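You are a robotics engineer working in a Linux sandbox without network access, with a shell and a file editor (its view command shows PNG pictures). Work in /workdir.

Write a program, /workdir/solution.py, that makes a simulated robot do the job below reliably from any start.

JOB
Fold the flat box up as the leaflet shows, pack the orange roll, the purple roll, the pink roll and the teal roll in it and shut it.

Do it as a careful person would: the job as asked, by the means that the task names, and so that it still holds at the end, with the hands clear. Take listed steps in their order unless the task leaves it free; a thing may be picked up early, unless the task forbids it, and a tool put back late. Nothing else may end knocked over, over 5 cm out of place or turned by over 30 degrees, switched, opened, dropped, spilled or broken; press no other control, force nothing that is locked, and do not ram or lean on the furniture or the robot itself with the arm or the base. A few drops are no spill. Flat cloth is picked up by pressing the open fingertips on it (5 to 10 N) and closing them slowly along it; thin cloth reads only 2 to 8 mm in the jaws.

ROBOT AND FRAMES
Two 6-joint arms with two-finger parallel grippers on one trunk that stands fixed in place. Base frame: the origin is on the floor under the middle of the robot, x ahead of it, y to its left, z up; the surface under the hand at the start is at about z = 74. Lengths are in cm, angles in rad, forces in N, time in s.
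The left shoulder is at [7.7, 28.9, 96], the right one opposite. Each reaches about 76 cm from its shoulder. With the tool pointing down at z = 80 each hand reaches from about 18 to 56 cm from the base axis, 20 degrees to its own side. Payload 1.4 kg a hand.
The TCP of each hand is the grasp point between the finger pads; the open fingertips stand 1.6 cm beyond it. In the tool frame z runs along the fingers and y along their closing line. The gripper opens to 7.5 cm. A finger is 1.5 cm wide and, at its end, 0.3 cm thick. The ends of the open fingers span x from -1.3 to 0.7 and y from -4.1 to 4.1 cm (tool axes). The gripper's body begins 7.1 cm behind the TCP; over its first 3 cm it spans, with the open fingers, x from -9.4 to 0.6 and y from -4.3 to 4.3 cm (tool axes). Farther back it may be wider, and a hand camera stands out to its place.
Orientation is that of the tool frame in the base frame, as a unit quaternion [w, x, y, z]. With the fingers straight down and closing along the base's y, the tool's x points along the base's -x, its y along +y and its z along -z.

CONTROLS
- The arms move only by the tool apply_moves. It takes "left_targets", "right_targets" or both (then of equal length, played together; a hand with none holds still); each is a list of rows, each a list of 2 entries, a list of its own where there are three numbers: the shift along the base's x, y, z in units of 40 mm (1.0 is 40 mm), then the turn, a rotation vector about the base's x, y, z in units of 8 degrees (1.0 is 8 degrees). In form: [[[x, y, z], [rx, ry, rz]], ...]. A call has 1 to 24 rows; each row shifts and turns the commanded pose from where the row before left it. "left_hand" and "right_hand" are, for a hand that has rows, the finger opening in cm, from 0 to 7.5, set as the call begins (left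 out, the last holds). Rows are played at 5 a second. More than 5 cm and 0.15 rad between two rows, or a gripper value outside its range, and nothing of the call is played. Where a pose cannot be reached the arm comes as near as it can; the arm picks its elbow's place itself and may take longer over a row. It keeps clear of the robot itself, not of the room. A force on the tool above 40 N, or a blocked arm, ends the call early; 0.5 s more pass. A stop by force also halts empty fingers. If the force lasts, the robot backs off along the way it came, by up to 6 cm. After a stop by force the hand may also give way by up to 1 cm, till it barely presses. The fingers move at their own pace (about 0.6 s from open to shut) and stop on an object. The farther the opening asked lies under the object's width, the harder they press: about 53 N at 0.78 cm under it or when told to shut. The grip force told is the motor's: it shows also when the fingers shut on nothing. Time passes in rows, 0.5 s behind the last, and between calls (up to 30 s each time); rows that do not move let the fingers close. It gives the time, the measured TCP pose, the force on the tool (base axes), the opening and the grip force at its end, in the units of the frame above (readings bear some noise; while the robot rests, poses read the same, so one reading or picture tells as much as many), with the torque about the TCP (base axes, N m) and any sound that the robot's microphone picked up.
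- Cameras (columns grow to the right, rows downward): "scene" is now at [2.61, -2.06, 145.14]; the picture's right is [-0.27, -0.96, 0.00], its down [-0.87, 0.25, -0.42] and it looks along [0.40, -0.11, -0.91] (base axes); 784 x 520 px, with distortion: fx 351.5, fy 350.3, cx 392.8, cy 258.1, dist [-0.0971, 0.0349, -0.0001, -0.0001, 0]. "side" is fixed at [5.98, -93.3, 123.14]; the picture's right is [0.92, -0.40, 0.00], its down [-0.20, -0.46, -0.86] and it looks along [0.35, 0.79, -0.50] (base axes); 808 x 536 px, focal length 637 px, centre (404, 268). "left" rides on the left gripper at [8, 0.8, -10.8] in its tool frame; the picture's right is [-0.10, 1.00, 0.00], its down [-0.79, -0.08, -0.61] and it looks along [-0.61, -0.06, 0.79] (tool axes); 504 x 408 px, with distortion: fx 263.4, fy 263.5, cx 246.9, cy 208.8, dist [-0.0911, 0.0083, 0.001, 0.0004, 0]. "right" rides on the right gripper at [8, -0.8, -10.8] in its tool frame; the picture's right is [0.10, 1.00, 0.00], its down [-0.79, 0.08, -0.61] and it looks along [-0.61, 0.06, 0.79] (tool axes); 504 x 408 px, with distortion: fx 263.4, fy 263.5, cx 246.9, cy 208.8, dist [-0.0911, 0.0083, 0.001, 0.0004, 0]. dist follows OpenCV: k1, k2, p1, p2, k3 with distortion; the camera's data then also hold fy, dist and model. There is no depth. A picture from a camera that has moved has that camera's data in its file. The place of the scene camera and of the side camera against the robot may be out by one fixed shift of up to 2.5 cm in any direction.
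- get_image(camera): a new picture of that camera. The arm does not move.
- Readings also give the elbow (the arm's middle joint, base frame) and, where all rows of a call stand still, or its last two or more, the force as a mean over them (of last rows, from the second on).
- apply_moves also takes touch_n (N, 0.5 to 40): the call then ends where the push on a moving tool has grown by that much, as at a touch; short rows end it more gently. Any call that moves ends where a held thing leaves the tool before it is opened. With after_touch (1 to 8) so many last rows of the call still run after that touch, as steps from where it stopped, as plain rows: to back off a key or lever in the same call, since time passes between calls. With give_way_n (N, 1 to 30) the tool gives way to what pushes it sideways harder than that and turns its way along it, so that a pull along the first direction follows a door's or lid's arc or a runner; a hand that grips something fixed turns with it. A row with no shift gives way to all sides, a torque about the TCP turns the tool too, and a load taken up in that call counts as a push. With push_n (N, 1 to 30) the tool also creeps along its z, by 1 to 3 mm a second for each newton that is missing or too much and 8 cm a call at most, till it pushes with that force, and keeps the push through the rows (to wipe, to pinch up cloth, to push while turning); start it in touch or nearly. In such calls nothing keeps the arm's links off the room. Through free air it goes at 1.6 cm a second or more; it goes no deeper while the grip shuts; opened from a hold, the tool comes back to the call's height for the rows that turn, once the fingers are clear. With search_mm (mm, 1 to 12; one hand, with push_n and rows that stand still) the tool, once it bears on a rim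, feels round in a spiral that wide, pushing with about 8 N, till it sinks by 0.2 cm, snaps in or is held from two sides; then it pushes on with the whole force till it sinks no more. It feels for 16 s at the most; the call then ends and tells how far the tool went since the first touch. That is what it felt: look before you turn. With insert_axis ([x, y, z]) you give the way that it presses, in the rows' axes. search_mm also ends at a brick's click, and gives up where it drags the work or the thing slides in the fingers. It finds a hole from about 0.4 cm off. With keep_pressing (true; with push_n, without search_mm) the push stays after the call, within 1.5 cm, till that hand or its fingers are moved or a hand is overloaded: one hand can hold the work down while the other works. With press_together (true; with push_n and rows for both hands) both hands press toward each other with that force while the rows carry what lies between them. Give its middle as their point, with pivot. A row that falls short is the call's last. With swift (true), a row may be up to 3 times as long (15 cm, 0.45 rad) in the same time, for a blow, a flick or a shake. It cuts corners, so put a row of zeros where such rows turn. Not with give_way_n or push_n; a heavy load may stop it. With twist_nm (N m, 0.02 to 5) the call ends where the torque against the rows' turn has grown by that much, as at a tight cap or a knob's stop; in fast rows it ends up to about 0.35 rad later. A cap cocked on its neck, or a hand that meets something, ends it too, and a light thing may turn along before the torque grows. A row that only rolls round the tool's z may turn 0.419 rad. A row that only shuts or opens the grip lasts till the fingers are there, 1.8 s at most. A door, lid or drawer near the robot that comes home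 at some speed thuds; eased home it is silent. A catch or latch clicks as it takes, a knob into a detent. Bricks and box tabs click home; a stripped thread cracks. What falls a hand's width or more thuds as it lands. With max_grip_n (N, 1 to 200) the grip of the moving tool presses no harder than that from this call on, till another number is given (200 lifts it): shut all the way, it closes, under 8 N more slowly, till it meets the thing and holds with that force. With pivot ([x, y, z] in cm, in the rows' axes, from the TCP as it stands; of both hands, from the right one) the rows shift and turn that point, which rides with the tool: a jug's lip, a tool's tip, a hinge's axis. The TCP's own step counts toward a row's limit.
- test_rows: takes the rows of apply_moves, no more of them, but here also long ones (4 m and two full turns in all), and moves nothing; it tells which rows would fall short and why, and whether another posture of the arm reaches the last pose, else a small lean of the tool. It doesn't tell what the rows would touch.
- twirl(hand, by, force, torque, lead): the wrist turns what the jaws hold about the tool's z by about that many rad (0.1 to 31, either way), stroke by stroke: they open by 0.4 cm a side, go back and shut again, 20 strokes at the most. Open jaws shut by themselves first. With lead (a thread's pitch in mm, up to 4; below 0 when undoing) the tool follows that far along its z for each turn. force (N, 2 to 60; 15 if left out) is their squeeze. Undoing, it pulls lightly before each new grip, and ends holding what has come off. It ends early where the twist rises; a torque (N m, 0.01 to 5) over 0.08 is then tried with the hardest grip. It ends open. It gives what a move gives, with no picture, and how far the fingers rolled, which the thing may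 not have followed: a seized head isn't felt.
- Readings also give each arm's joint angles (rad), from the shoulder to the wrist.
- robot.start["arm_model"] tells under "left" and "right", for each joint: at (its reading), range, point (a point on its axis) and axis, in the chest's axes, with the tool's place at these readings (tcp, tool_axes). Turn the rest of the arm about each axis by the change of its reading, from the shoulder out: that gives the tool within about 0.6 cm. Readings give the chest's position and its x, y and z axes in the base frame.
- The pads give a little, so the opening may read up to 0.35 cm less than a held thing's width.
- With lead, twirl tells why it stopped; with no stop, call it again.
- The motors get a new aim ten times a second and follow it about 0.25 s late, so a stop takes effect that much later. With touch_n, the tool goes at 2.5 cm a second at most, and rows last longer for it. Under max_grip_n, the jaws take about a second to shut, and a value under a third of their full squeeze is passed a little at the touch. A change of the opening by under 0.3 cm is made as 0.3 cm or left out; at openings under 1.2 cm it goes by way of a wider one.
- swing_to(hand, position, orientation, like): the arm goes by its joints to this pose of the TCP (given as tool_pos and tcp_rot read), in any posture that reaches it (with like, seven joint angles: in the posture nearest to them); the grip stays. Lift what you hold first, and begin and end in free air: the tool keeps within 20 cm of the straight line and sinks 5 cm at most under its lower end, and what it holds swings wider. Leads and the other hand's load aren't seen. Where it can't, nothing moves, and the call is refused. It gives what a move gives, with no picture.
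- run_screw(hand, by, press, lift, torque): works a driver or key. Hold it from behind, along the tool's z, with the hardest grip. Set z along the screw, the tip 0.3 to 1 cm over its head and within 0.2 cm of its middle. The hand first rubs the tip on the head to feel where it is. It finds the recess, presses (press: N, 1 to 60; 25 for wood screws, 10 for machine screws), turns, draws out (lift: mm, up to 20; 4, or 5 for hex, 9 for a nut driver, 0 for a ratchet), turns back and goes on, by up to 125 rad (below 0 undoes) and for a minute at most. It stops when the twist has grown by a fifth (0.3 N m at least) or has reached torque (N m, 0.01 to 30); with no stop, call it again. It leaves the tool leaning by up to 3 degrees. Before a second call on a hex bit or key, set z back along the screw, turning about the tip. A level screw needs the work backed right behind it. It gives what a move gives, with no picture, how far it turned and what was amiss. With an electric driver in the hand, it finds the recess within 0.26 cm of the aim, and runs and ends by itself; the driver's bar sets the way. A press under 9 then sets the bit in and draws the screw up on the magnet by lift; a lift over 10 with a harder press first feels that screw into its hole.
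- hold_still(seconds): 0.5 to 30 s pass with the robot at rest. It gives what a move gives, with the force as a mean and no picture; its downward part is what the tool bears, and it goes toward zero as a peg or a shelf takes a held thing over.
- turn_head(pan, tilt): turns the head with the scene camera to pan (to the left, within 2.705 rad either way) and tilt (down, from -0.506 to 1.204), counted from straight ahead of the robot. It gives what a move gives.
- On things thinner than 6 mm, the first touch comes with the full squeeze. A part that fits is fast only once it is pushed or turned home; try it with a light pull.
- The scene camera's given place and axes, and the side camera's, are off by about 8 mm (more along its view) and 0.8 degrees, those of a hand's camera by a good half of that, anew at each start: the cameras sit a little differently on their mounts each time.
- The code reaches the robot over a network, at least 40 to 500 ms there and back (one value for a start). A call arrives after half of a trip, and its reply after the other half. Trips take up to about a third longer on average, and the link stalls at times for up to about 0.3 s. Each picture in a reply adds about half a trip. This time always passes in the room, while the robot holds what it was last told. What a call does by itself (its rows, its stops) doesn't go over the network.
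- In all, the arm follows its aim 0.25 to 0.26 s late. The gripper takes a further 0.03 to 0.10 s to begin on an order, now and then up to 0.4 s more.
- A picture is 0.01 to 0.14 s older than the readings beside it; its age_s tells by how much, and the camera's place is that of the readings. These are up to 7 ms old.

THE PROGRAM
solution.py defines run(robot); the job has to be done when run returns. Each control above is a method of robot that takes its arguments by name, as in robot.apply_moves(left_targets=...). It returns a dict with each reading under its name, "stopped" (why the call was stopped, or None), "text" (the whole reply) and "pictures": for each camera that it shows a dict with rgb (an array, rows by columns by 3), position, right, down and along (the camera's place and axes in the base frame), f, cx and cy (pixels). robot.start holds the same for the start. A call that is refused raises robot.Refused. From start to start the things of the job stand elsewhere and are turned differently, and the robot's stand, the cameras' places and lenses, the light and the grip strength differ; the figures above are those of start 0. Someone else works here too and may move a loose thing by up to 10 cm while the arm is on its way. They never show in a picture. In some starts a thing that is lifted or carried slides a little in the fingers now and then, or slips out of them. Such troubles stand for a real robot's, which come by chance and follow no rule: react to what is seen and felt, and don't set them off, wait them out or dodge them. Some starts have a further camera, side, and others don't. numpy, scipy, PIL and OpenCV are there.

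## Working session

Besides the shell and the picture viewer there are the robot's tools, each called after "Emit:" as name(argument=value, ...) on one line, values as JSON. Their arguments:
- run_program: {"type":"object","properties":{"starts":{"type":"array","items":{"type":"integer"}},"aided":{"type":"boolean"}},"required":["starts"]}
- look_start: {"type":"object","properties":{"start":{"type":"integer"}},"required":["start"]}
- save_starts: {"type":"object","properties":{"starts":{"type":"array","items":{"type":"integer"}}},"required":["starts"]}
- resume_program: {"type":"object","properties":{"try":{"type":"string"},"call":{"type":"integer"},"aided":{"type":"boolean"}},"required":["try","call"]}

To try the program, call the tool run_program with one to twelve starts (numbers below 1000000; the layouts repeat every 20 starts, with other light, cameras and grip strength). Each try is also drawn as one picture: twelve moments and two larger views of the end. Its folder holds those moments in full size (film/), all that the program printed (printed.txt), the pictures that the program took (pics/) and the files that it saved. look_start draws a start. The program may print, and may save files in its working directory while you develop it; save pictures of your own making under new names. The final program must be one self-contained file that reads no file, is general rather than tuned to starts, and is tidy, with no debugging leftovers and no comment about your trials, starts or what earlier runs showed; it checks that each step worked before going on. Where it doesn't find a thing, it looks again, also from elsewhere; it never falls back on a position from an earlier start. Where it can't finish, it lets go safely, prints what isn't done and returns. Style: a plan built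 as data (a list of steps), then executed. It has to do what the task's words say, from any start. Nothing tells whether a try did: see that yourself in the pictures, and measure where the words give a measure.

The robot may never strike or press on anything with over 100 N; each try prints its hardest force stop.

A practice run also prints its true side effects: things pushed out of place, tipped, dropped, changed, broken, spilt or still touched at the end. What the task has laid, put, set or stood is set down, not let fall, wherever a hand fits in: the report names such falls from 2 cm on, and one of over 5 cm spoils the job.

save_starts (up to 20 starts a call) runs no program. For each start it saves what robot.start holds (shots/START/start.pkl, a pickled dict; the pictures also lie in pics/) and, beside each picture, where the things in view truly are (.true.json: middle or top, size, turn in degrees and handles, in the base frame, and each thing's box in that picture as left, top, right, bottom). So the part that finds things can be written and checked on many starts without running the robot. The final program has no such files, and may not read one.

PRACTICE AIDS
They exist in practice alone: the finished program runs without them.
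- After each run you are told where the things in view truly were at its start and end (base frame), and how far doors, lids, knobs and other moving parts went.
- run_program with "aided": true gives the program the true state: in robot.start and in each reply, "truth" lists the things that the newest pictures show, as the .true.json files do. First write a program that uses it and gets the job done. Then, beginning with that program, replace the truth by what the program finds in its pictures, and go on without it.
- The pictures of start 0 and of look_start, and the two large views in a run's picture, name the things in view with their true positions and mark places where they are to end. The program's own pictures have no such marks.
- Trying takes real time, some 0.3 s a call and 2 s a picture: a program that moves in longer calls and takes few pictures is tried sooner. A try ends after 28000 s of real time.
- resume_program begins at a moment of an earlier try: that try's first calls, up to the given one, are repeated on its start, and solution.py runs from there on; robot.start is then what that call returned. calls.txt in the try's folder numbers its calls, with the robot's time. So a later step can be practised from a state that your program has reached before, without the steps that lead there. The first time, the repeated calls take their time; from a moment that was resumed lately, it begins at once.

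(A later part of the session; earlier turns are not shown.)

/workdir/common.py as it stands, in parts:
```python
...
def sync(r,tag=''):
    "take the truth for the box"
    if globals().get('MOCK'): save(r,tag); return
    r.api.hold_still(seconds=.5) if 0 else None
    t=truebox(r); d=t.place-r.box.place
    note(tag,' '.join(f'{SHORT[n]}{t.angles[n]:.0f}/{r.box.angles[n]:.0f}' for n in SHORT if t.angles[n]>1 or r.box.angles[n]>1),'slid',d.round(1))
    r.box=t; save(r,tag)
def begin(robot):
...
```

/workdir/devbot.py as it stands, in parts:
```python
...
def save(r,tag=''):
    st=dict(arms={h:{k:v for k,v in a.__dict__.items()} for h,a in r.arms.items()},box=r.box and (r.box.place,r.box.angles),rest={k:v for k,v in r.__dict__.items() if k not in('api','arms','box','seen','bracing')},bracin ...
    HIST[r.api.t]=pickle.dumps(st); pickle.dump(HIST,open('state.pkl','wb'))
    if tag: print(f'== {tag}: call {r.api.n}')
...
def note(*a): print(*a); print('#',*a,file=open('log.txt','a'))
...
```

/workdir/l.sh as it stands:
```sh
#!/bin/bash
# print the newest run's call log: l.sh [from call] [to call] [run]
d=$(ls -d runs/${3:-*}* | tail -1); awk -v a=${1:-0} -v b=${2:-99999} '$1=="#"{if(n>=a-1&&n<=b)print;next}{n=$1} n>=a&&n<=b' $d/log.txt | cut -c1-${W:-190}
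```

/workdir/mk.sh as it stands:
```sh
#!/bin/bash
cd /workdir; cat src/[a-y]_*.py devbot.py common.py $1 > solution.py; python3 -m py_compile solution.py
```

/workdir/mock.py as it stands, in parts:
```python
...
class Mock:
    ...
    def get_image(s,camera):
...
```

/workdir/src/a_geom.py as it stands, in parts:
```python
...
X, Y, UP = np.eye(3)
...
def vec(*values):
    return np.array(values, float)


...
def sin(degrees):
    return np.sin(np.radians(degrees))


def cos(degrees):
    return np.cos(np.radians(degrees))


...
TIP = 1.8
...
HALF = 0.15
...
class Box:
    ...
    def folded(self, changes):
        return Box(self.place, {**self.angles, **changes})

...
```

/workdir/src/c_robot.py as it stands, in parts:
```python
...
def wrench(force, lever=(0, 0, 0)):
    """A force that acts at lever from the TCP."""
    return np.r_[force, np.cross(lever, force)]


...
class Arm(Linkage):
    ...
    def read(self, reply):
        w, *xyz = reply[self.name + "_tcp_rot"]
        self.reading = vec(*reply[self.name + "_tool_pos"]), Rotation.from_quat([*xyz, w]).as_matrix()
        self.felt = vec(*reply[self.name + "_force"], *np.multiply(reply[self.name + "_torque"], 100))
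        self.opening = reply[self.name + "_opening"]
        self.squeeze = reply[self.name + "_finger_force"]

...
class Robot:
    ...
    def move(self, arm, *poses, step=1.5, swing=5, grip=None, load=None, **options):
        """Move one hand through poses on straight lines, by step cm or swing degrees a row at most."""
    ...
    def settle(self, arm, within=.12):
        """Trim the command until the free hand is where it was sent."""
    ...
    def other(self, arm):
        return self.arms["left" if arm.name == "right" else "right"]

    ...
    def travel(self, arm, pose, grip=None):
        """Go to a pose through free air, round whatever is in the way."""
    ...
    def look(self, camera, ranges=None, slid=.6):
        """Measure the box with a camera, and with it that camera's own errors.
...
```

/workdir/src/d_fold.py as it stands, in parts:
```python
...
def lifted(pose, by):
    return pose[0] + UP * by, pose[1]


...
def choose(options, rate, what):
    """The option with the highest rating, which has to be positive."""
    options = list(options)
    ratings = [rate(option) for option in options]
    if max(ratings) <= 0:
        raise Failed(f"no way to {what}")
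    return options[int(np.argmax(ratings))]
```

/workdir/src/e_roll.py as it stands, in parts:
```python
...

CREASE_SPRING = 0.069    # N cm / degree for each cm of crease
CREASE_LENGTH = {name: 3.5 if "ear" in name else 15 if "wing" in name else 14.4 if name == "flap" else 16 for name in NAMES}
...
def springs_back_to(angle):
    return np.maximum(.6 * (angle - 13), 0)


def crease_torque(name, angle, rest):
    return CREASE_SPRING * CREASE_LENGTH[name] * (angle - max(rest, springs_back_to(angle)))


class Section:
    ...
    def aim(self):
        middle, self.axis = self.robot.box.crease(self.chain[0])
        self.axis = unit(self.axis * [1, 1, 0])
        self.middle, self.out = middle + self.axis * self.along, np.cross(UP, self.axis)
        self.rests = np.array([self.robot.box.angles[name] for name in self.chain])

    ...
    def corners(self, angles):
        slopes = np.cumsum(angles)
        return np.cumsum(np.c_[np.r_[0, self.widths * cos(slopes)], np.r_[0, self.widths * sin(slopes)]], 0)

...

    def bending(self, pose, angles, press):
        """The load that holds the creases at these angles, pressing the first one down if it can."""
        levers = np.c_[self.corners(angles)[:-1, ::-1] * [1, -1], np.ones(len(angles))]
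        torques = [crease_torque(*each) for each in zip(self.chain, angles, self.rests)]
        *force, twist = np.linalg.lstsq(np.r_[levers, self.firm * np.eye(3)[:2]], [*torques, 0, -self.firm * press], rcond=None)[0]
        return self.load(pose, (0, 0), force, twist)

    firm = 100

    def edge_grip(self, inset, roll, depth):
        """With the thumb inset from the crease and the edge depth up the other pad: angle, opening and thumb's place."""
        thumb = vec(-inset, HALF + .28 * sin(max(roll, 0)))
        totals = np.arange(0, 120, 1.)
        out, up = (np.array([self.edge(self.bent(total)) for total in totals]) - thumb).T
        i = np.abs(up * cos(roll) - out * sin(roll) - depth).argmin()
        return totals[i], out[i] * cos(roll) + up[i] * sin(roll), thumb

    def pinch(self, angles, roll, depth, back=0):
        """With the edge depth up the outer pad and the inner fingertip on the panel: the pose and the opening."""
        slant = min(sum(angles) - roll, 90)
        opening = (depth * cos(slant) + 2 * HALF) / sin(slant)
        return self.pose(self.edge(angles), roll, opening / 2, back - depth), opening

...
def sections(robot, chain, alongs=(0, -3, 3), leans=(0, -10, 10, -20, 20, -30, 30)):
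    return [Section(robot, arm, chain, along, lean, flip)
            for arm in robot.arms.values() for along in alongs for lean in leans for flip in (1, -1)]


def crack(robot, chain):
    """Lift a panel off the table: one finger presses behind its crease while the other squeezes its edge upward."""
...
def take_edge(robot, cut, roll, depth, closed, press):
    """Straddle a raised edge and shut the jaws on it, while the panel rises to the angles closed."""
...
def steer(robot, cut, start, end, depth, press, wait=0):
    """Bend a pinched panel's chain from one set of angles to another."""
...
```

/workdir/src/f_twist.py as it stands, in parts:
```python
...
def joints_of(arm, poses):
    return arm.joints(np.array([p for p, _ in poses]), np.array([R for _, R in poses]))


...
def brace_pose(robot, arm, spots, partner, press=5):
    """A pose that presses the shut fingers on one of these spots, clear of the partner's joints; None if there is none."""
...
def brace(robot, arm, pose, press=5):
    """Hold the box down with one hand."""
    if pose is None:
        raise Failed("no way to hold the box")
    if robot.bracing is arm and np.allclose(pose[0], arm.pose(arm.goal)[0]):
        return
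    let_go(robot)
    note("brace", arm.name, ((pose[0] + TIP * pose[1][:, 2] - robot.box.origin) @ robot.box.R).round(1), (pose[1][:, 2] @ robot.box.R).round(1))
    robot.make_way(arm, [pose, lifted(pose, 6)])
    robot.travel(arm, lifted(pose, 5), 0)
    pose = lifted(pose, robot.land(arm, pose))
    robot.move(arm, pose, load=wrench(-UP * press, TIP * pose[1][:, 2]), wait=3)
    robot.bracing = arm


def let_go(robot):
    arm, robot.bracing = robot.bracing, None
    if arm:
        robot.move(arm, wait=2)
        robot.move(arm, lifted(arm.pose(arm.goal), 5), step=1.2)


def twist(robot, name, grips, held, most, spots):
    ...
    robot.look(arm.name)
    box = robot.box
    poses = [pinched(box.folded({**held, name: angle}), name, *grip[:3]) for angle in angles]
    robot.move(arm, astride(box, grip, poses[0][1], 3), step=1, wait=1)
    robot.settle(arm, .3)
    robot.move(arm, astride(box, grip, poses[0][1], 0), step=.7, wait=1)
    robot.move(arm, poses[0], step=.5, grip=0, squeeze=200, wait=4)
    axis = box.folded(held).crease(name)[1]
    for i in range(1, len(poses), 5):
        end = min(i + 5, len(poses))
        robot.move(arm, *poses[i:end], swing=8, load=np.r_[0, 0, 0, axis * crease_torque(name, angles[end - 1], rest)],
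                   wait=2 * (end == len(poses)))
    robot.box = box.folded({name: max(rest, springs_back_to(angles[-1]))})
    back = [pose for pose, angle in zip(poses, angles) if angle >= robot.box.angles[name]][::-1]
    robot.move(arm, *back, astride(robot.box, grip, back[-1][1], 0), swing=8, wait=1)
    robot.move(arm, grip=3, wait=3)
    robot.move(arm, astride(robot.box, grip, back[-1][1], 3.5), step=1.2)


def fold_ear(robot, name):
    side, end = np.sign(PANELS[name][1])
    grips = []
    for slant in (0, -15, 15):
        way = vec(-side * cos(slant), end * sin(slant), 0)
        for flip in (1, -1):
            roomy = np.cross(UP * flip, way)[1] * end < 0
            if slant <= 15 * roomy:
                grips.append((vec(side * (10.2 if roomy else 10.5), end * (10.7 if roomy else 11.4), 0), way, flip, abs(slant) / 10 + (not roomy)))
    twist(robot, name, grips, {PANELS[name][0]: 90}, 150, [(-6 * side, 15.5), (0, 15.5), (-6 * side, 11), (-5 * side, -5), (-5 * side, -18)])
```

View /workdir/runs/047_start18/film.png

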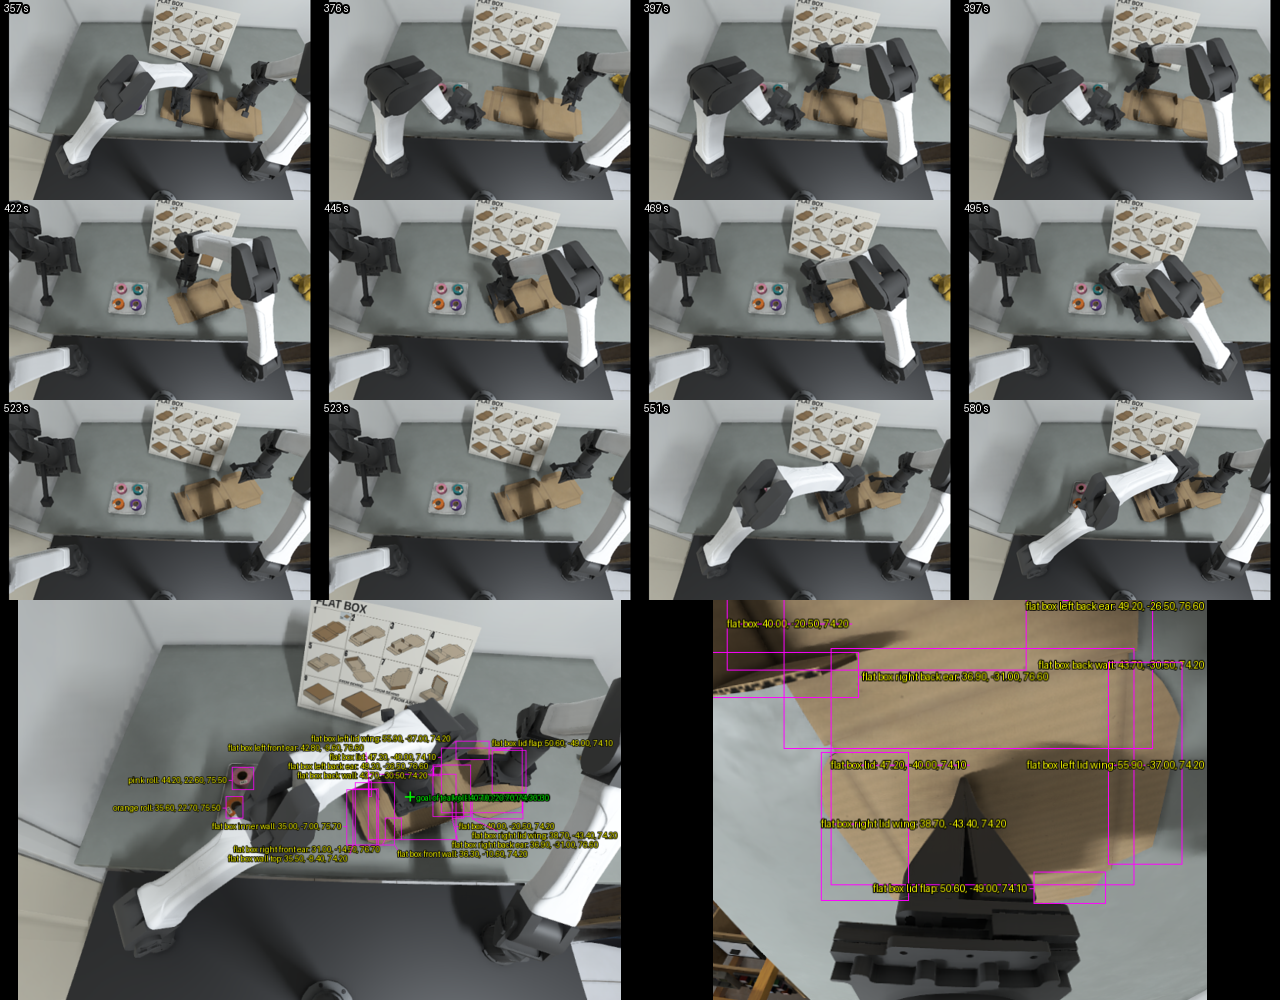

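```bash
cd /workdir && ./l.sh 41 127 042 | grep -E "^#|steer|take_edge:9[6-9]" | cut -c1-130; ./l.sh 127 165 043 | grep -E "^#|twist" | cut -c1-130;  ./l.sh 165 189 044 | grep -E "^#|twist|brace" | cut -c1-130
```

```text
48 take_edge:969 R5 e-0.8,-1.0,-0.8 r-2,2,1 F0,0,-2 T1,-14,5 o1.4g6 | ns24 B36.8,-15.6,-7.0
49 take_edge:969 R4 e-0.9,-0.7,-0.9 r-2,2,0 F-1,1,-1 T14,-27,2 o0.8g25 | ns40 B37.1,-15.5,-8.0
50 take_edge:969 R4 e-1.4,-1.1,-1.2 r-2,3,1 F-1,2,-2 T13,-26,-6 o0.8g24 | ns41 B37.4,-15.9,-7.0
51 steer:978 R4 e0.3,-0.8,-0.7 r-2,-1,-1 F-2,0,2 T0,-30,-5 o0.8g23 | fs1 ns54 B39.3,-16.3,-9.0
52 steer:978 R4 e0.6,-0.6,-0.3 r-2,-2,0 F-2,-1,6 T-20,-28,-7 o0.7g23 | ns72 B39.7,-16.1,-10.0
53 steer:978 R4 e0.8,-0.4,0.5 r-1,-2,0 F-1,-1,11 T-22,-28,14 o0.7g22 | ns90
54 steer:978 R6 e0.5,0.1,1.2 r0,0,-2 F0,-1,10 T-6,-7,2 o0.6g17 | ns114 B38.6,-15.7,-12.0
55 steer:978 R4 e-0.7,-0.5,0.0 r-1,1,0 F3,0,0 T-4,-9,-3 o0.2g59 | ns128 B36.0,-15.5,-9.0
56 steer:978 R4 e-0.7,-0.3,-0.2 r-1,1,0 F2,1,0 T-6,-6,2 o0.2g60 | ns113
57 steer:978 R4 e-0.9,-0.5,-0.2 r-1,2,0 F2,0,1 T-2,6,1 o0.2g59 | ns97 B36.1,-15.6,-8.0
58 steer:978 R5 e-0.5,-0.5,-0.2 r-1,1,0 F2,2,0 T-4,8,3 o0.2g59 | ns80 B36.8,-15.6,-8.0
# grip fs1/0 ns68/79 slid [-0.8 -1.  -2.4]
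# curl ['near side'] right 0 -20 -1 (np.float64(0.0), np.float64(55.0)) 2.2
65 take_edge:964 R11 e-0.1,-0.1,0.0 r0,0,0 F1,1,2 T-7,-1,-3 o2.4g0 | 
66 take_edge:969 R3 e-0.3,-0.3,-0.2 r-1,1,0 F-2,0,0 T8,-4,-2 o0.8g2 | ns76 B36.2,-15.6,-8.0
67 take_edge:969 R3 e-0.6,-0.5,-0.4 r-2,1,0 F0,2,-1 T3,-5,-4 o0.6g1 | ns83 B35.9,-15.7,-9.0
68 take_edge:969 R3 e-0.8,-0.6,-0.5 r-2,1,0 F-1,1,0 T13,-5,1 o0.2g59 | ns91 B35.8,-15.8,-8.0
69 steer:978 R4 e0.4,-0.3,-0.4 r-1,-1,0 F-2,0,5 T-16,-11,4 o0.2g59 | ns106 B37.2,-15.7,-9.0
70 steer:978 R4 e0.4,-0.3,-0.1 r-1,-1,1 F-1,0,8 T-29,-8,17 o0.2g58 | ns125
71 steer:978 R6 e0.5,-0.3,0.3 r-1,-1,1 F-1,-1,10 T-39,-44,6 o0.2g59 | ns141 nfe-8 nbe-8
72 steer:978 R4 e-0.7,-0.4,-0.1 r-1,2,0 F2,0,0 T2,-7,-3 o0.2g59 | ns127 nfe-1 nbe-1 B36.0,-15.9,-10.0
73 steer:978 R4 e-0.9,-0.5,-0.3 r-1,2,0 F2,-1,-2 T3,-4,-3 o0.2g59 | ns109 B35.8,-15.9,-9.0
74 steer:978 R5 e-0.6,-0.5,-0.5 r-1,1,0 F3,0,-2 T-1,4,4 o0.2g60 | ns91
# grip fs1/0 ns76/79 slid [-0.5 -0.8 -3.1]
# crack ['far side'] right 0 0 -1
# grip fs16/14 ns76/73 slid [-1.9 -0.1 -0.5]
# curl ['far side'] right 0 0 -1 (np.float64(-10.0), np.float64(60.0)) 1.1
115 take_edge:969 R6 e0.8,0.4,-0.5 r1,-2,0 F-2,0,-1 T-5,7,1 o1.6g8 | fs26
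116 take_edge:969 R5 e1.3,0.5,-0.9 r1,-3,0 F6,3,1 T4,22,3 o1.0g21 | fs40
117 take_edge:969 R5 e0.5,0.4,-0.3 r1,-2,0 F3,2,4 T2,20,19 o0.2g59 | fs78
118 steer:978 R4 e0.3,0.3,-0.3 r1,0,1 F3,2,2 T5,22,12 o0.2g59 | fs96
119 steer:978 R4 e0.1,0.3,-0.3 r1,0,0 F2,2,2 T-1,13,5 o0.2g59 | fs114 B34.9,-15.7,-9.0
120 steer:978 R4 e-0.3,0.1,-0.3 r0,1,0 F-2,1,6 T8,10,8 o0.2g59 | fs132 B34.6,-15.8,-8.0
121 steer:978 R6 e0.0,0.0,0.2 r0,0,0 F0,1,6 T-9,32,-20 o0.3g59 | fs141 ffe-9 fbe-9 B34.7,-15.8,-9.0
122 steer:978 R4 e1.4,0.8,1.3 r1,-5,-1 F1,1,-2 T-8,5,0 o0.2g59 | fs131 ffe-1 fbe-3 bw3 B36.5,-15.1,-9.0
123 steer:978 R4 e1.6,0.7,1.0 r1,-4,-1 F-2,-1,2 T-6,5,-5 o0.2g59 | fs116 fbe-1 bw2 B36.8,-15.1,-9.0
124 steer:978 R4 e1.2,0.6,0.3 r1,-3,0 F-3,-1,-1 T-4,-1,-3 o0.2g59 | fs101 B36.4,-15.2,-9.0
125 steer:978 R5 e0.3,0.2,-0.1 r0,-1,0 F-5,-2,0 T-1,-6,-5 o0.2g59 | fs84 bw0 B35.5,-15.4,-9.0
# grip fs76/82 ns76/74 slid [-0.1  0.3 -1.4]
144 twist:1106 R5 e-0.1,-0.2,0.0 r0,0,0 F-2,0,1 T3,8,-5 o5.5g0 | 
145 twist:1108 R6 e-0.2,0.0,0.0 r0,0,0 F-1,-1,1 T4,7,-3 o5.5g0 | 
146 twist:1109 R6 e0.1,-0.1,-0.2 r0,-1,0 F3,0,0 T6,5,2 o0.2g59 | fs90 fbe-0 B35.3,-15.5,-9.0
147 twist:1113 R5 e-0.4,-0.4,0.1 r-1,1,2 F-5,-1,1 T1,-1,5 o0.2g59 | fbe35
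148 twist:1113 R5 e-0.6,0.0,0.0 r-1,1,1 F-5,1,1 T-1,2,11 o0.2g59 | fbe73
149 twist:1113 R5 e-0.2,0.2,-0.2 r0,0,2 F3,3,-1 T-6,8,9 o0.2g59 | fbe110
150 twist:1113 R7 e-0.2,0.3,-0.2 r0,0,0 F3,2,-1 T-4,7,8 o0.2g60 | fs89 fbe149
151 twist:1117 R14 e-1.6,-0.3,-0.2 r-1,3,0 F-5,1,0 T-19,8,3 o0.2g59 | fs86 fbe81 fw-2 iw2 bw-1 B35.1,-15.6,-10.0
152 twist:1118 R4 e-1.6,-0.2,-0.2 r-1,3,0 F-2,0,0 T3,0,-2 o3.0g0 | fs76 fbe78 iw0
153 twist:1119 R6 e0.3,0.1,-0.1 r0,-1,0 F0,0,-3 T2,-3,-5 o3.0g0 | 
# ear fs76/74 ns76/75 fbe78/82 slid [-0.7 -0.5 -3.5]
# twist near back ear right [-10.2 -10.7   0. ] [ 1. -0.  0.] 1 0.0 [  0. 150.]
156 twist:1106 R5 e-0.2,-0.2,0.0 r0,0,0 F-1,0,2 T-4,4,-7 o5.5g0 | 
157 twist:1108 R6 e0.0,-0.2,0.0 r0,0,0 F1,0,3 T-4,4,-3 o5.5g0 | 
158 twist:1109 R6 e0.1,-0.1,0.1 r-1,0,0 F-2,2,1 T-4,-6,-3 o0.2g59 | ns89 nbe-0 fw0 B35.2,-15.5,-9.0
159 twist:1113 R6 e0.3,-0.1,0.1 r-1,-1,-2 F-1,1,0 T-15,-2,-9 o0.2g59 | nbe35 bw0
160 twist:1113 R5 e0.5,0.1,0.2 r0,-1,-1 F-2,1,1 T-13,-3,-10 o0.2g59 | nbe73
161 twist:1113 R5 e0.6,0.4,0.3 r0,-2,-1 F-2,1,2 T-23,-6,-13 o0.2g59 | ns88 nbe111 fw-1
162 twist:1113 R7 e0.7,0.7,0.2 r1,-2,0 F1,5,3 T-38,1,-12 o0.2g59 | nbe150 fw-4 iw2
163 twist:1117 R13 e0.8,0.3,-0.3 r0,-2,0 F3,2,-3 T-12,-11,-1 o0.2g59 | nbe83 fw-2 B34.7,-15.7,-11.0
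164 twist:1118 R4 e0.0,-0.1,-0.2 r-1,0,0 F2,0,-2 T5,0,0 o3.0g0 | ns76 nbe79 fw-1 iw0
165 twist:1119 R6 e0.3,0.1,0.0 r0,-1,0 F0,0,-2 T6,-3,-1 o3.0g0 | 
# ear fs76/75 ns76/74 fbe78/78 nbe79/82 lid0/1 slid [-0.8 -0.5 -3.3]
# twist near front ear right [-10.2  10.7   0. ] [1. 0. 0.] -1 0.0 [  0. 150.]
# brace right [  5.  -18.    0.3] [ 0.  0. -1.]
177 brace:1059 R4 e0.0,-0.6,0.0 r-1,0,0 F0,0,5 T4,2,-11 o0.0g45 | 
180 twist:1106 L5 e0.0,-0.1,0.1 r0,0,0 F1,0,2 T2,1,-4 o5.5g0 | 
181 twist:1108 L6 e-0.1,0.0,0.2 r0,0,0 F0,1,2 T3,4,0 o5.5g0 | 
182 twist:1109 L7 e-0.7,0.1,0.2 r0,1,0 F-4,3,2 T-17,-8,1 o0.2g58 | ns91 nfe17 fw0 B34.2,-15.6,-9.0
183 twist:1113 L5 e-1.1,0.3,0.1 r1,2,0 F-5,4,0 T-8,3,5 o0.2g59 | nfe54 B34.3,-15.6,-10.0
184 twist:1113 L5 e-1.1,0.4,0.1 r1,2,1 F-4,3,0 T14,1,5 o0.2g58 | nfe90
185 twist:1113 L5 e-1.0,0.7,0.2 r2,2,0 F-6,5,1 T7,-5,6 o0.2g58 | nfe129 B34.6,-15.6,-10.0
186 twist:1113 L6 e-0.3,0.1,0.2 r1,1,-1 F4,-4,1 T11,-1,7 o0.2g59 | nfe151
187 twist:1117 L14 e0.2,-0.1,-0.3 r0,-1,0 F4,-2,0 T-10,0,-9 o0.2g59 | ns89 nfe84
188 twist:1118 L4 e0.2,-0.1,-0.3 r0,-1,0 F4,-2,-2 T1,-1,-4 o3.0g0 | ns76 nfe80
189 twist:1119 L5 e0.2,-0.1,-0.2 r0,-1,0 F0,0,-2 T-2,-7,-2 o3.0g0 | 
# ear fs76/75 ns76/73 nfe80/82 fbe78/78 nbe79/79 slid [-0.3 -0.5 -0.9]
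# twist far front ear right [10.5 11.4  0. ] [-1.  0.  0.] -1 1.0 [ 15. 150.]
```

```bash
cd /workdir
python3 - <<'EOF'
s=open('src/e_roll.py').read()
s=s.replace("CREASE_SPRING = 0.069    # N cm / degree for each cm of crease","CREASE_YIELD = 1.25      # N cm for each cm of crease")
s=s.replace("""    return CREASE_SPRING * CREASE_LENGTH[name] * (angle - max(rest, springs_back_to(angle)))
""","""    return CREASE_YIELD * CREASE_LENGTH[name] * np.clip((angle - rest) / (15 + rest / 1.5), -1, 1)
""")
old=s[s.index("    def bending(self"):s.index("    def edge_grip")]
new='''    def bending(self, pose, angles, press):
        """The load that bends the first crease: a torque while pressing it down or, with no press, a pull at the edge."""
        torque, edge = crease_torque(self.chain[0], angles[0], self.rests[0]), self.edge(angles)
        if press:
            return self.load(pose, (0, 0), (0, -press), torque)
        return self.load(pose, edge, vec(-edge[1], edge[0]) * torque / (edge @ edge))

'''
s=s.replace(old,new)
open('src/e_roll.py','w').write(s)

s=open('src/f_twist.py').read()
old=s[s.index("    for i in range(1, len(poses), 5):"):s.index("    robot.move(arm, *back, astride")]
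new='''    done = 1
    while done < len(poses) and arm.felt[3:] @ -axis < crease_torque(name, 90, 0) + 20:
        stop = min(done + (5 if angles[done] < 80 else 1), len(poses))
        robot.move(arm, *poses[done:stop], swing=8, load=np.r_[0, 0, 0, axis * crease_torque(name, angles[stop - 1], rest)], wait=1)
        done = stop
    robot.box = box.folded({name: max(rest, springs_back_to(angles[done - 1]))})
    back = [pose for pose, angle in zip(poses[:done], angles) if angle >= robot.box.angles[name]][::-1]
'''
s=s.replace(old,new)
s=s.replace("""    robot.move(arm, pose, load=wrench(-UP * press, TIP * pose[1][:, 2]), wait=3)
""","""    for more in (0, 3, 6, 9):
        robot.move(arm, pose, load=wrench(-UP * (press + more), TIP * pose[1][:, 2]), wait=3)
        if arm.felt[2] > .75 * press:
            break
""")
s=s.replace("for slant in (0, -15, 15):","for slant in (0, -15, 15, -25):").replace("abs(slant) / 10 + (not roomy)))","abs(slant) / 10 if roomy else 3.5 + slant / 15))")
open('src/f_twist.py','w').write(s)
EOF
cat > src/g_front.py <<'EOF'


FRONT = ["front wall", "wall top", "inner wall"]

# The three creases' angles while the front wall is raised by its edge, and then while it is rolled over.
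RAISING = np.array([(5, 18, 42), (25, 10, 30), (50, 6, 18), (75, 5, 12), (98, 5, 10)], float)
ROLLING = np.array([(70, 10, 20), (88, 15, 28), (90, 20, 42), (90, 24, 58), (90, 28, 74), (90, 35, 88), (90, 45, 98), (90, 65, 98),
                    (90, 90, 90)], float)


def hold_base(robot, cut, poses):
    holder = robot.other(cut.arm)
    spots = [(x, y) for y in (-2, -4, -6) for x in (0, -4, 4)]
    for spot in spots:
        hold = brace_pose(robot, holder, [spot], joints_of(cut.arm, poses), 16)
        if hold is not None:
            break
    brace(robot, holder, hold, 16)


def raise_front(robot):
    """Pinch the lifted edge and swing the front wall up against the ears."""
    first = RAISING[0].sum() - 90

    def depth(cut):
        return min(2.2, (cut.edge(cut.rests)[1] + HALF) / cos(first), (cut.widths[-1] - .6) * sin(cut.rests.sum() - first))

    def poses(cut):
        return ([cut.pinch(cut.rests, first, depth(cut), back)[0] for back in (6, 0)]
                + [cut.pinch(angles, angles.sum() - 90, depth(cut))[0] for angles in RAISING])

    def rate(cut):
        room = cut.room(poses(cut), 4).min()
        return room if room < 0 else min(room, 1) + 3 * (cut.arm.name == "left") + 2 - abs(cut.lean) / 20 - abs(cut.along) / 10

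    cut = choose(sections(robot, FRONT), rate, "raise the front wall")
    arm, deep = cut.arm, depth(cut)
    note("raise", arm.name, cut.along, cut.lean, cut.flip, round(deep, 1))
    hold_base(robot, cut, poses(cut))
    take_edge(robot, cut, first, deep, RAISING[0], 0)
    for start, end in zip(RAISING, RAISING[1:]):
        steer(robot, cut, start, end, deep, 0, wait=1)
    eased = vec(55, *cut.rests[1:])
    steer(robot, cut, RAISING[-1], eased, deep, 0, wait=1)
    robot.move(arm, grip=3, wait=3)
    robot.move(arm, cut.pinch(eased, eased.sum() - 90, deep, deep + 3)[0], step=1.2)
    robot.box = robot.box.folded(dict(zip(FRONT, cut.rests)))


def roll_front(robot):
    """Push the inner wall over with one finger, catch the front wall with the other, and squeeze the tabs home."""

    def fingertip(cut, angles):
        total = sum(angles)
        return cut.corners(angles)[2] + 2.5 * vec(cos(total), sin(total)) + 2 * HALF * vec(sin(total), -cos(total))

    def opening(cut, angles):
        return 4.5 if sum(angles) < 200 else .5 - fingertip(cut, angles)[0]

    def pose(cut, point, opening):
        return cut.pose(point, 0, -opening / 2 - .14)

    def push(cut, angles):
        """The force at the fingertip that holds the front wall up and the inner wall over."""
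        levers = (fingertip(cut, angles) - cut.corners(angles)[[0, 2]])[:, ::-1] * [-1, 1]
        torques = [crease_torque(FRONT[k], angles[k], cut.rests[k]) for k in (0, 2)]
        return np.linalg.lstsq(np.r_[levers, .5 * np.eye(2)], [*torques, 0, 0], rcond=None)[0]

    def stages(cut):
        return np.maximum(ROLLING, np.minimum(cut.rests + 5, 90))

    def poses(cut):
        outside = vec(max(cut.corners(cut.rests)[:, 0]) + 1.6, fingertip(cut, cut.rests)[1])
        return ([pose(cut, outside + vec(0, up), 4.5) for up in (5, 0)]
                + [pose(cut, fingertip(cut, angles), opening(cut, angles)) for angles in stages(cut)])

    def rate(cut):
        room = cut.room(poses(cut), 4.5, 8).min()
        return room if room < 0 else min(room, 1) + 3 * (cut.arm.name == "left") + 2 - abs(cut.lean) / 20 - abs(cut.along) / 10

    cut = choose(sections(robot, FRONT, (0, -1.5, 1.5)), rate, "roll the front wall")
    arm = cut.arm
    note("roll", arm.name, cut.along, cut.lean, cut.flip)
    hold_base(robot, cut, poses(cut)[::2])
    robot.travel(arm, poses(cut)[0], 4.5)
    robot.look(arm.name)
    cut.aim()
    robot.move(arm, poses(cut)[1], step=1, wait=1)
    robot.settle(arm, .3)
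    for angles, goal in zip(stages(cut), poses(cut)[2:]):
        caged = angles.sum() > 220
        load = cut.load(goal, (0, 0), (0, -4), 20) if caged else cut.load(goal, fingertip(cut, angles), push(cut, angles))
        note(angles, fingertip(cut, angles), push(cut, angles), opening(cut, angles))
        robot.move(arm, goal, step=.5, grip=opening(cut, angles), squeeze=200, load=load, wait=2)
    robot.move(arm, grip=0, load=arm.load, wait=5)
    robot.api.get_image(camera=arm.name)
    robot.move(arm, wait=3)
    robot.move(arm, grip=3, wait=3)
    robot.move(arm, lifted(goal, 8), step=1.2)
    robot.box = robot.box.folded(dict.fromkeys(FRONT + ["far side", "near side", "far front ear", "near front ear"], 90))
EOF
cat > e23.py <<'EOF'
RESUME="044"
def run(robot):
    r,R,L=begin(robot)
    for name in ('far back ear','near back ear','near front ear','far front ear'):
        if r.box.angles[name]<50: fold_ear(r,name); sync(r,'ear')
    let_go(r); save(r,'ears')
    for k in range(3):
        if sum(r.box.angles[n] for n in FRONT)>9: break
        crack(r,FRONT[1:]); sync(r,'crack')
        if globals().get('MOCK'): r.box=r.box.folded({'wall top':4,'inner wall':7})
    if r.box.angles['front wall']<30: raise_front(r); sync(r,'raised')
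    if r.box.angles['front wall']>30: roll_front(r); sync(r,'rolled')
EOF
./mk.sh e23.py && time python3 mock.py 18 189
```

```text
twist far front ear right [10.5 11.4  0. ] [-1.  0.  0.] -1 3.5 [ 15. 150.]
brace left [-6.  15.5  0.3] [ 0.2 -0.7 -0.7]
== ear: call 220
== ears: call 222
crack ['wall top', 'inner wall'] right 0 0 1
== crack: call 244
raise left 3 -30 1 0.8
brace right [-0.  -4.   0.3] [ 0.3  0.7 -0.7]
== raised: call 278
roll left 0 0 1
[70. 10. 20.] [1.31 6.84] [-2.29 -5.34] 4.5
[88. 15. 28.] [-1.43  6.63] [-0.45 -9.11] 4.5
[90. 20. 42.] [-2.3   5.97] [ 0.89 -9.51] 4.5
[90. 24. 58.] [-2.71  5.16] [ 1.08 -8.08] 4.5
[90. 28. 74.] [-2.83  4.26] [ 1.22 -7.55] 4.5
[90. 35. 88.] [-2.65  3.34] [ 1.43 -7.83] 3.1501001070867796
[90. 45. 98.] [-2.22  2.55] [ 1.8  -9.13] 2.7249608221011608
[90. 65. 98.] [-1.63  1.87] [  2.72 -12.3 ] 2.134109983780675
[90. 90. 90.] [-0.98  1.39] [  4.65 -18.96] 1.4800000000000002
== rolled: call 295
real	0m9.857s
user	0m12.695s
sys	0m0.726s
```

```bash
cd /workdir && python3 - <<'EOF'
s=open('src/g_front.py').read()
s=s.replace("(25, 10, 30), (50, 6, 18), (75, 5, 12), (98, 5, 10)]","(25, 10, 30), (50, 6, 16), (72, 3, 8), (90, 0, 3)]")
old=s[s.index('        levers = (fingertip'):s.index("    def stages")]
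new='''        slope = min(sum(angles) + 5, 185)
        way, k = vec(-sin(slope), cos(slope)), 0 if angles[0] < 80 else 2
        lever = fingertip(cut, angles) - cut.corners(angles)[k]
        return way * crease_torque(FRONT[k], angles[k], cut.rests[k]) / (lever[0] * way[1] - lever[1] * way[0])

'''
s=s.replace(old,new)
open('src/g_front.py','w').write(s)
EOF
./mk.sh e23.py && time python3 mock.py 18 189
```

```text
twist far front ear right [10.5 11.4  0. ] [-1.  0.  0.] -1 3.5 [ 15. 150.]
brace left [-6.  15.5  0.3] [ 0.2 -0.7 -0.7]
== ear: call 220
== ears: call 222
crack ['wall top', 'inner wall'] right 0 0 1
== crack: call 244
raise left -3 0 1 0.8
brace right [ 0.  -2.   0.3] [ 0.1  0.6 -0.8]
== raised: call 275
roll left 0 0 1
[70. 10. 20.] [1.31 6.84] [-1.64 -0.44] 4.5
[88. 15. 28.] [-1.43  6.63] [-4.52 -4.68] 4.5
[90. 20. 42.] [-2.3   5.97] [-3.17 -7.47] 4.5
[90. 24. 58.] [-2.71  5.16] [-0.42 -8.1 ] 4.5
[90. 28. 74.] [-2.83  4.26] [ 0.69 -7.91] 4.5
[90. 35. 88.] [-2.65  3.34] [ 0.74 -8.48] 3.1501001070867796
[90. 45. 98.] [-2.22  2.55] [  0.92 -10.51] 2.7249608221011608
[90. 65. 98.] [-1.63  1.87] [  1.44 -16.4 ] 2.134109983780675
[90. 90. 90.] [-0.98  1.39] [  3.37 -38.56] 1.4800000000000002
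== rolled: call 292
real	0m9.323s
user	0m12.284s
sys	0m0.651s
```

```bash
cd /workdir && sed -i 's/joints_of(cut.arm, poses), 16)/joints_of(cut.arm, poses), 12)/; s/brace(robot, holder, hold, 16)/brace(robot, holder, hold, 12)/' src/g_front.py && ./mk.sh e23.py && python3 mock.py 18 189 | grep -v '^\['
```

```text
twist far front ear right [10.5 11.4  0. ] [-1.  0.  0.] -1 3.5 [ 15. 150.]
brace left [-6.  15.5  0.3] [ 0.2 -0.7 -0.7]
== ear: call 220
== ears: call 222
crack ['wall top', 'inner wall'] right 0 0 1
== crack: call 244
raise left -3 0 1 0.8
brace right [ 0.  -2.   0.3] [ 0.2  0.5 -0.9]
== raised: call 275
roll left 0 0 1
== rolled: call 292
```

Emit:
resume_program(try="044_start18", call=189, aided=true)

```text
start 18: the program crashed; ended at 598 s after 151 calls; force stops 0; side effects: roll box is still touched; roll box inner is still touched; picture: runs/048_start18/film.png
truly, at the start (base frame, cm): flat box middle [39.5, -10.4, 74.1], turned 173.0 degrees; orange roll middle [35.6, 22.7, 75.5], turned -141.0 degrees; flat box inside top [39.4, -10.5, 74.3], turned 173.0 degrees; purple roll middle [35.4, 14.1, 75.5], turned -106.0 degrees; pink roll middle [44.2, 22.6, 75.5], turned -71.0 degrees; teal roll middle [44.0, 14.0, 75.5], turned -36.0 degrees; flat box right side middle [29.4, -9.2, 74.1], turned to 0.0 degrees (shut 90.0, open 0.0); flat box right front ear middle [30.7, 1.5, 74.1], turned to 0.0 degrees (shut 90.0, open 0.0); label roll tray middle [39.8, 18.4, 74.6], turned -91.0 degrees; flat box right back ear middle [28.2, -19.7, 74.1], turned to 0.0 degrees (shut 90.0, open 0.0); flat box front wall middle [40.7, 0.2, 74.1], turned to -0.0 degrees (shut 90.0, open 0.0); flat box wall top middle [40.9,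 2.5, 74.1], turned to 0.0 degrees (shut 90.0, open 0.0); flat box back wall middle [38.2, -20.9, 74.1], turned to -0.0 degrees (shut 90.0, open 0.0); flat box inner wall middle [41.2, 4.7, 74.1], turned to 0.0 degrees (shut 90.0, open 0.0); flat box right lid wing middle [27.9, -30.2, 74.1], turned to 0.0 degrees (shut 90.0, open 0.0); flat box left side middle [49.5, -11.5, 74.1], turned to 0.0 degrees (shut 90.0, open 0.0)
truly, at the end (base frame, cm): flat box middle [34.1, -20.7, 74.1], turned 172.0 degrees; flat box inside top [34.0, -20.9, 74.3], turned 172.0 degrees; teal roll middle [44.0, 14.0, 75.5], turned -36.0 degrees; flat box inner wall middle [34.9, -14.9, 78.8], turned to 29.2 degrees (shut 90.0, open 0.0); flat box wall top middle [35.2, -12.8, 78.3], turned to 46.0 degrees (shut 90.0, open 0.0); flat box front wall middle [35.3, -12.3, 76.1], turned to 95.0 degrees (shut 90.0, open 0.0); flat box back wall middle [32.5, -31.2, 74.1], turned to 0.0 degrees (shut 90.0, open 0.0); flat box right back ear middle [26.4, -28.5, 76.5], turned to 78.3 degrees (shut 90.0, open 0.0); flat box right front ear middle [28.7, -12.6, 76.6], turned to 114.4 degrees (shut 90.0, open 0.0); flat box left front ear middle [41.5, -14.4, 76.6], turned to 114.2 degrees (shut 90.0, open 0.0); flat box right side middle [25.5, -19.5, 76.1], turned to 76.2 degrees (shut 90.0, open 0.0); flat box left back ear middle [39.2, -30.4, 76.5], turned to 77.7 degrees (shut 90.0, open 0.0); flat box left side middle [42.6, -22.0, 76.1], turned to 76.3 degrees (shut 90.0, open 0.0); flat box lid middle [31.1, -41.2, 74.1], turned to -0.0 degrees (shut 90.0, open 0.0); flat box right lid wing middle [21.9, -40.2, 74.2], turned to 0.5 degrees (shut 90.0, open 0.0); flat box left lid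 wing middle [40.1, -42.8, 74.2], turned to 0.3 degrees (shut 90.0, open 0.0)
truly, parts that move: flat box right side turns from 90 (shut) to 0 (open) degrees: 0 at the start, 0 to 76.2 on the way, 76.2 at the end; flat box right front ear turns from 90 (shut) to 0 (open) degrees: 0 at the start, 0 to 121.9 on the way, 114.4 at the end; flat box right back ear turns from 90 (shut) to 0 (open) degrees: 0 at the start, 0 to 78.8 on the way, 78.3 at the end; flat box front wall turns from 90 (shut) to 0 (open) degrees: -0 at the start, -1.9 to 97.3 on the way, 95 at the end; flat box wall top turns from 90 (shut) to 0 (open) degrees: 0 at the start, -0.1 to 47.6 on the way, 46 at the end; flat box back wall turns from 90 (shut) to 0 (open) degrees: -0 at the start, -0.2 to 0.1 on the way, 0 at the end; flat box inner wall turns from 90 (shut) to 0 (open) degrees: 0 at the start, 0 to 35.2 on the way, 29.2 at the end; flat box right lid wing turns from 90 (shut) to 0 (open) degrees: 0 at the start, 0 to 0.5 on the way, 0.5 at the end
[-0.6 -0.5 -1. ]
== ear: call 225
== ears: call 227
crack ['wall top', 'inner wall'] right 0 0 1
crack fs76/74 ns76/76 ffe79/80 nfe80/80 fbe78/78 nbe79/79 wt3/3 iw0/3 slid [-0.5 -2.7 -0.9]
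== crack: call 250
crack ['wall top', 'inner wall'] right 0 0 1
crack fs76/74 ns76/75 ffe79/79 nfe80/80 fbe78/78 nbe78/79 wt4/4 iw2/2 slid [-0.7 -2.4 -2. ]
== crack: call 270
crack ['wall top', 'inner wall'] right 0 0 1
crack fs76/74 ns76/75 ffe79/79 nfe79/80 fbe78/78 nbe78/78 wt6/4 iw3/2 slid [-0.7 -2.3 -1.8]
== crack: call 291
raise left 0 -10 1 0.7
brace right [ 0.  -2.   0.3] [ 0.2  0.5 -0.9]
raised fs74/76 ns74/76 ffe80/79 nfe80/78 fbe78/78 nbe78/78 fw40/46 wt10/6 iw7/10 slid [-0.3 -0.9 -1.3]
== raised: call 324
roll left 0 -10 1
[70.   14.31 20.  ] [1.07 6.83] [-2.26 -0.79] 4.5
[88. 15. 28.] [-1.43  6.63] [-5.64 -5.84] 4.5
[90. 20. 42.] [-2.3   5.97] [-3.17 -7.47] 4.5
[90. 24. 58.] [-2.71  5.16] [-0.42 -8.1 ] 4.5
[90. 28. 74.] [-2.83  4.26] [ 0.69 -7.91] 4.5
[90. 35. 88.] [-2.65  3.34] [ 0.74 -8.48] 3.1501001070867796
[90. 45. 98.] [-2.22  2.55] [  0.92 -10.51] 2.7249608221011608
[90. 65. 98.] [-1.63  1.87] [  1.44 -16.4 ] 2.134109983780675
[90. 90. 90.] [-0.98  1.39] [  3.37 -38.56] 1.4800000000000002
KEY 340 left hand out of reach, approached as far as the arm can row 1 (row 1: the arm can't take that pose from this posture; short by 0.0 cm and 0.087 rad)
Traceback (most recent call last):
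  File "solution.py", line 1360, in run
    if r.box.angles['front wall']>30: roll_front(r); sync(r,'rolled')
                                      ~~~~~~~~~~^^^
  File "solution.py", line 1235, in roll_front
    robot.move(arm, grip=3, wait=3)
    ~~~~~~~~~~^^^^^^^^^^^^^^^^^^^^^
  File "solution.py", line 628, in move
    return self.play({arm.name: path}, None if grip is None else {arm.name: grip},
           ~~~~~~~~~^^^^^^^^^^^^^^^^^^^^^^^^^^^^^^^^^^^^^^^^^^^^^^^^^^^^^^^^^^^^^^
  File "solution.py", line 617, in play
    raise Stopped(trouble)
<run_path>.Stopped: left hand out of reach, approached as far as the arm can: row 1 (row 1: the arm can't take that pose from this posture; short by 0.0 cm and 0.087 rad)
```

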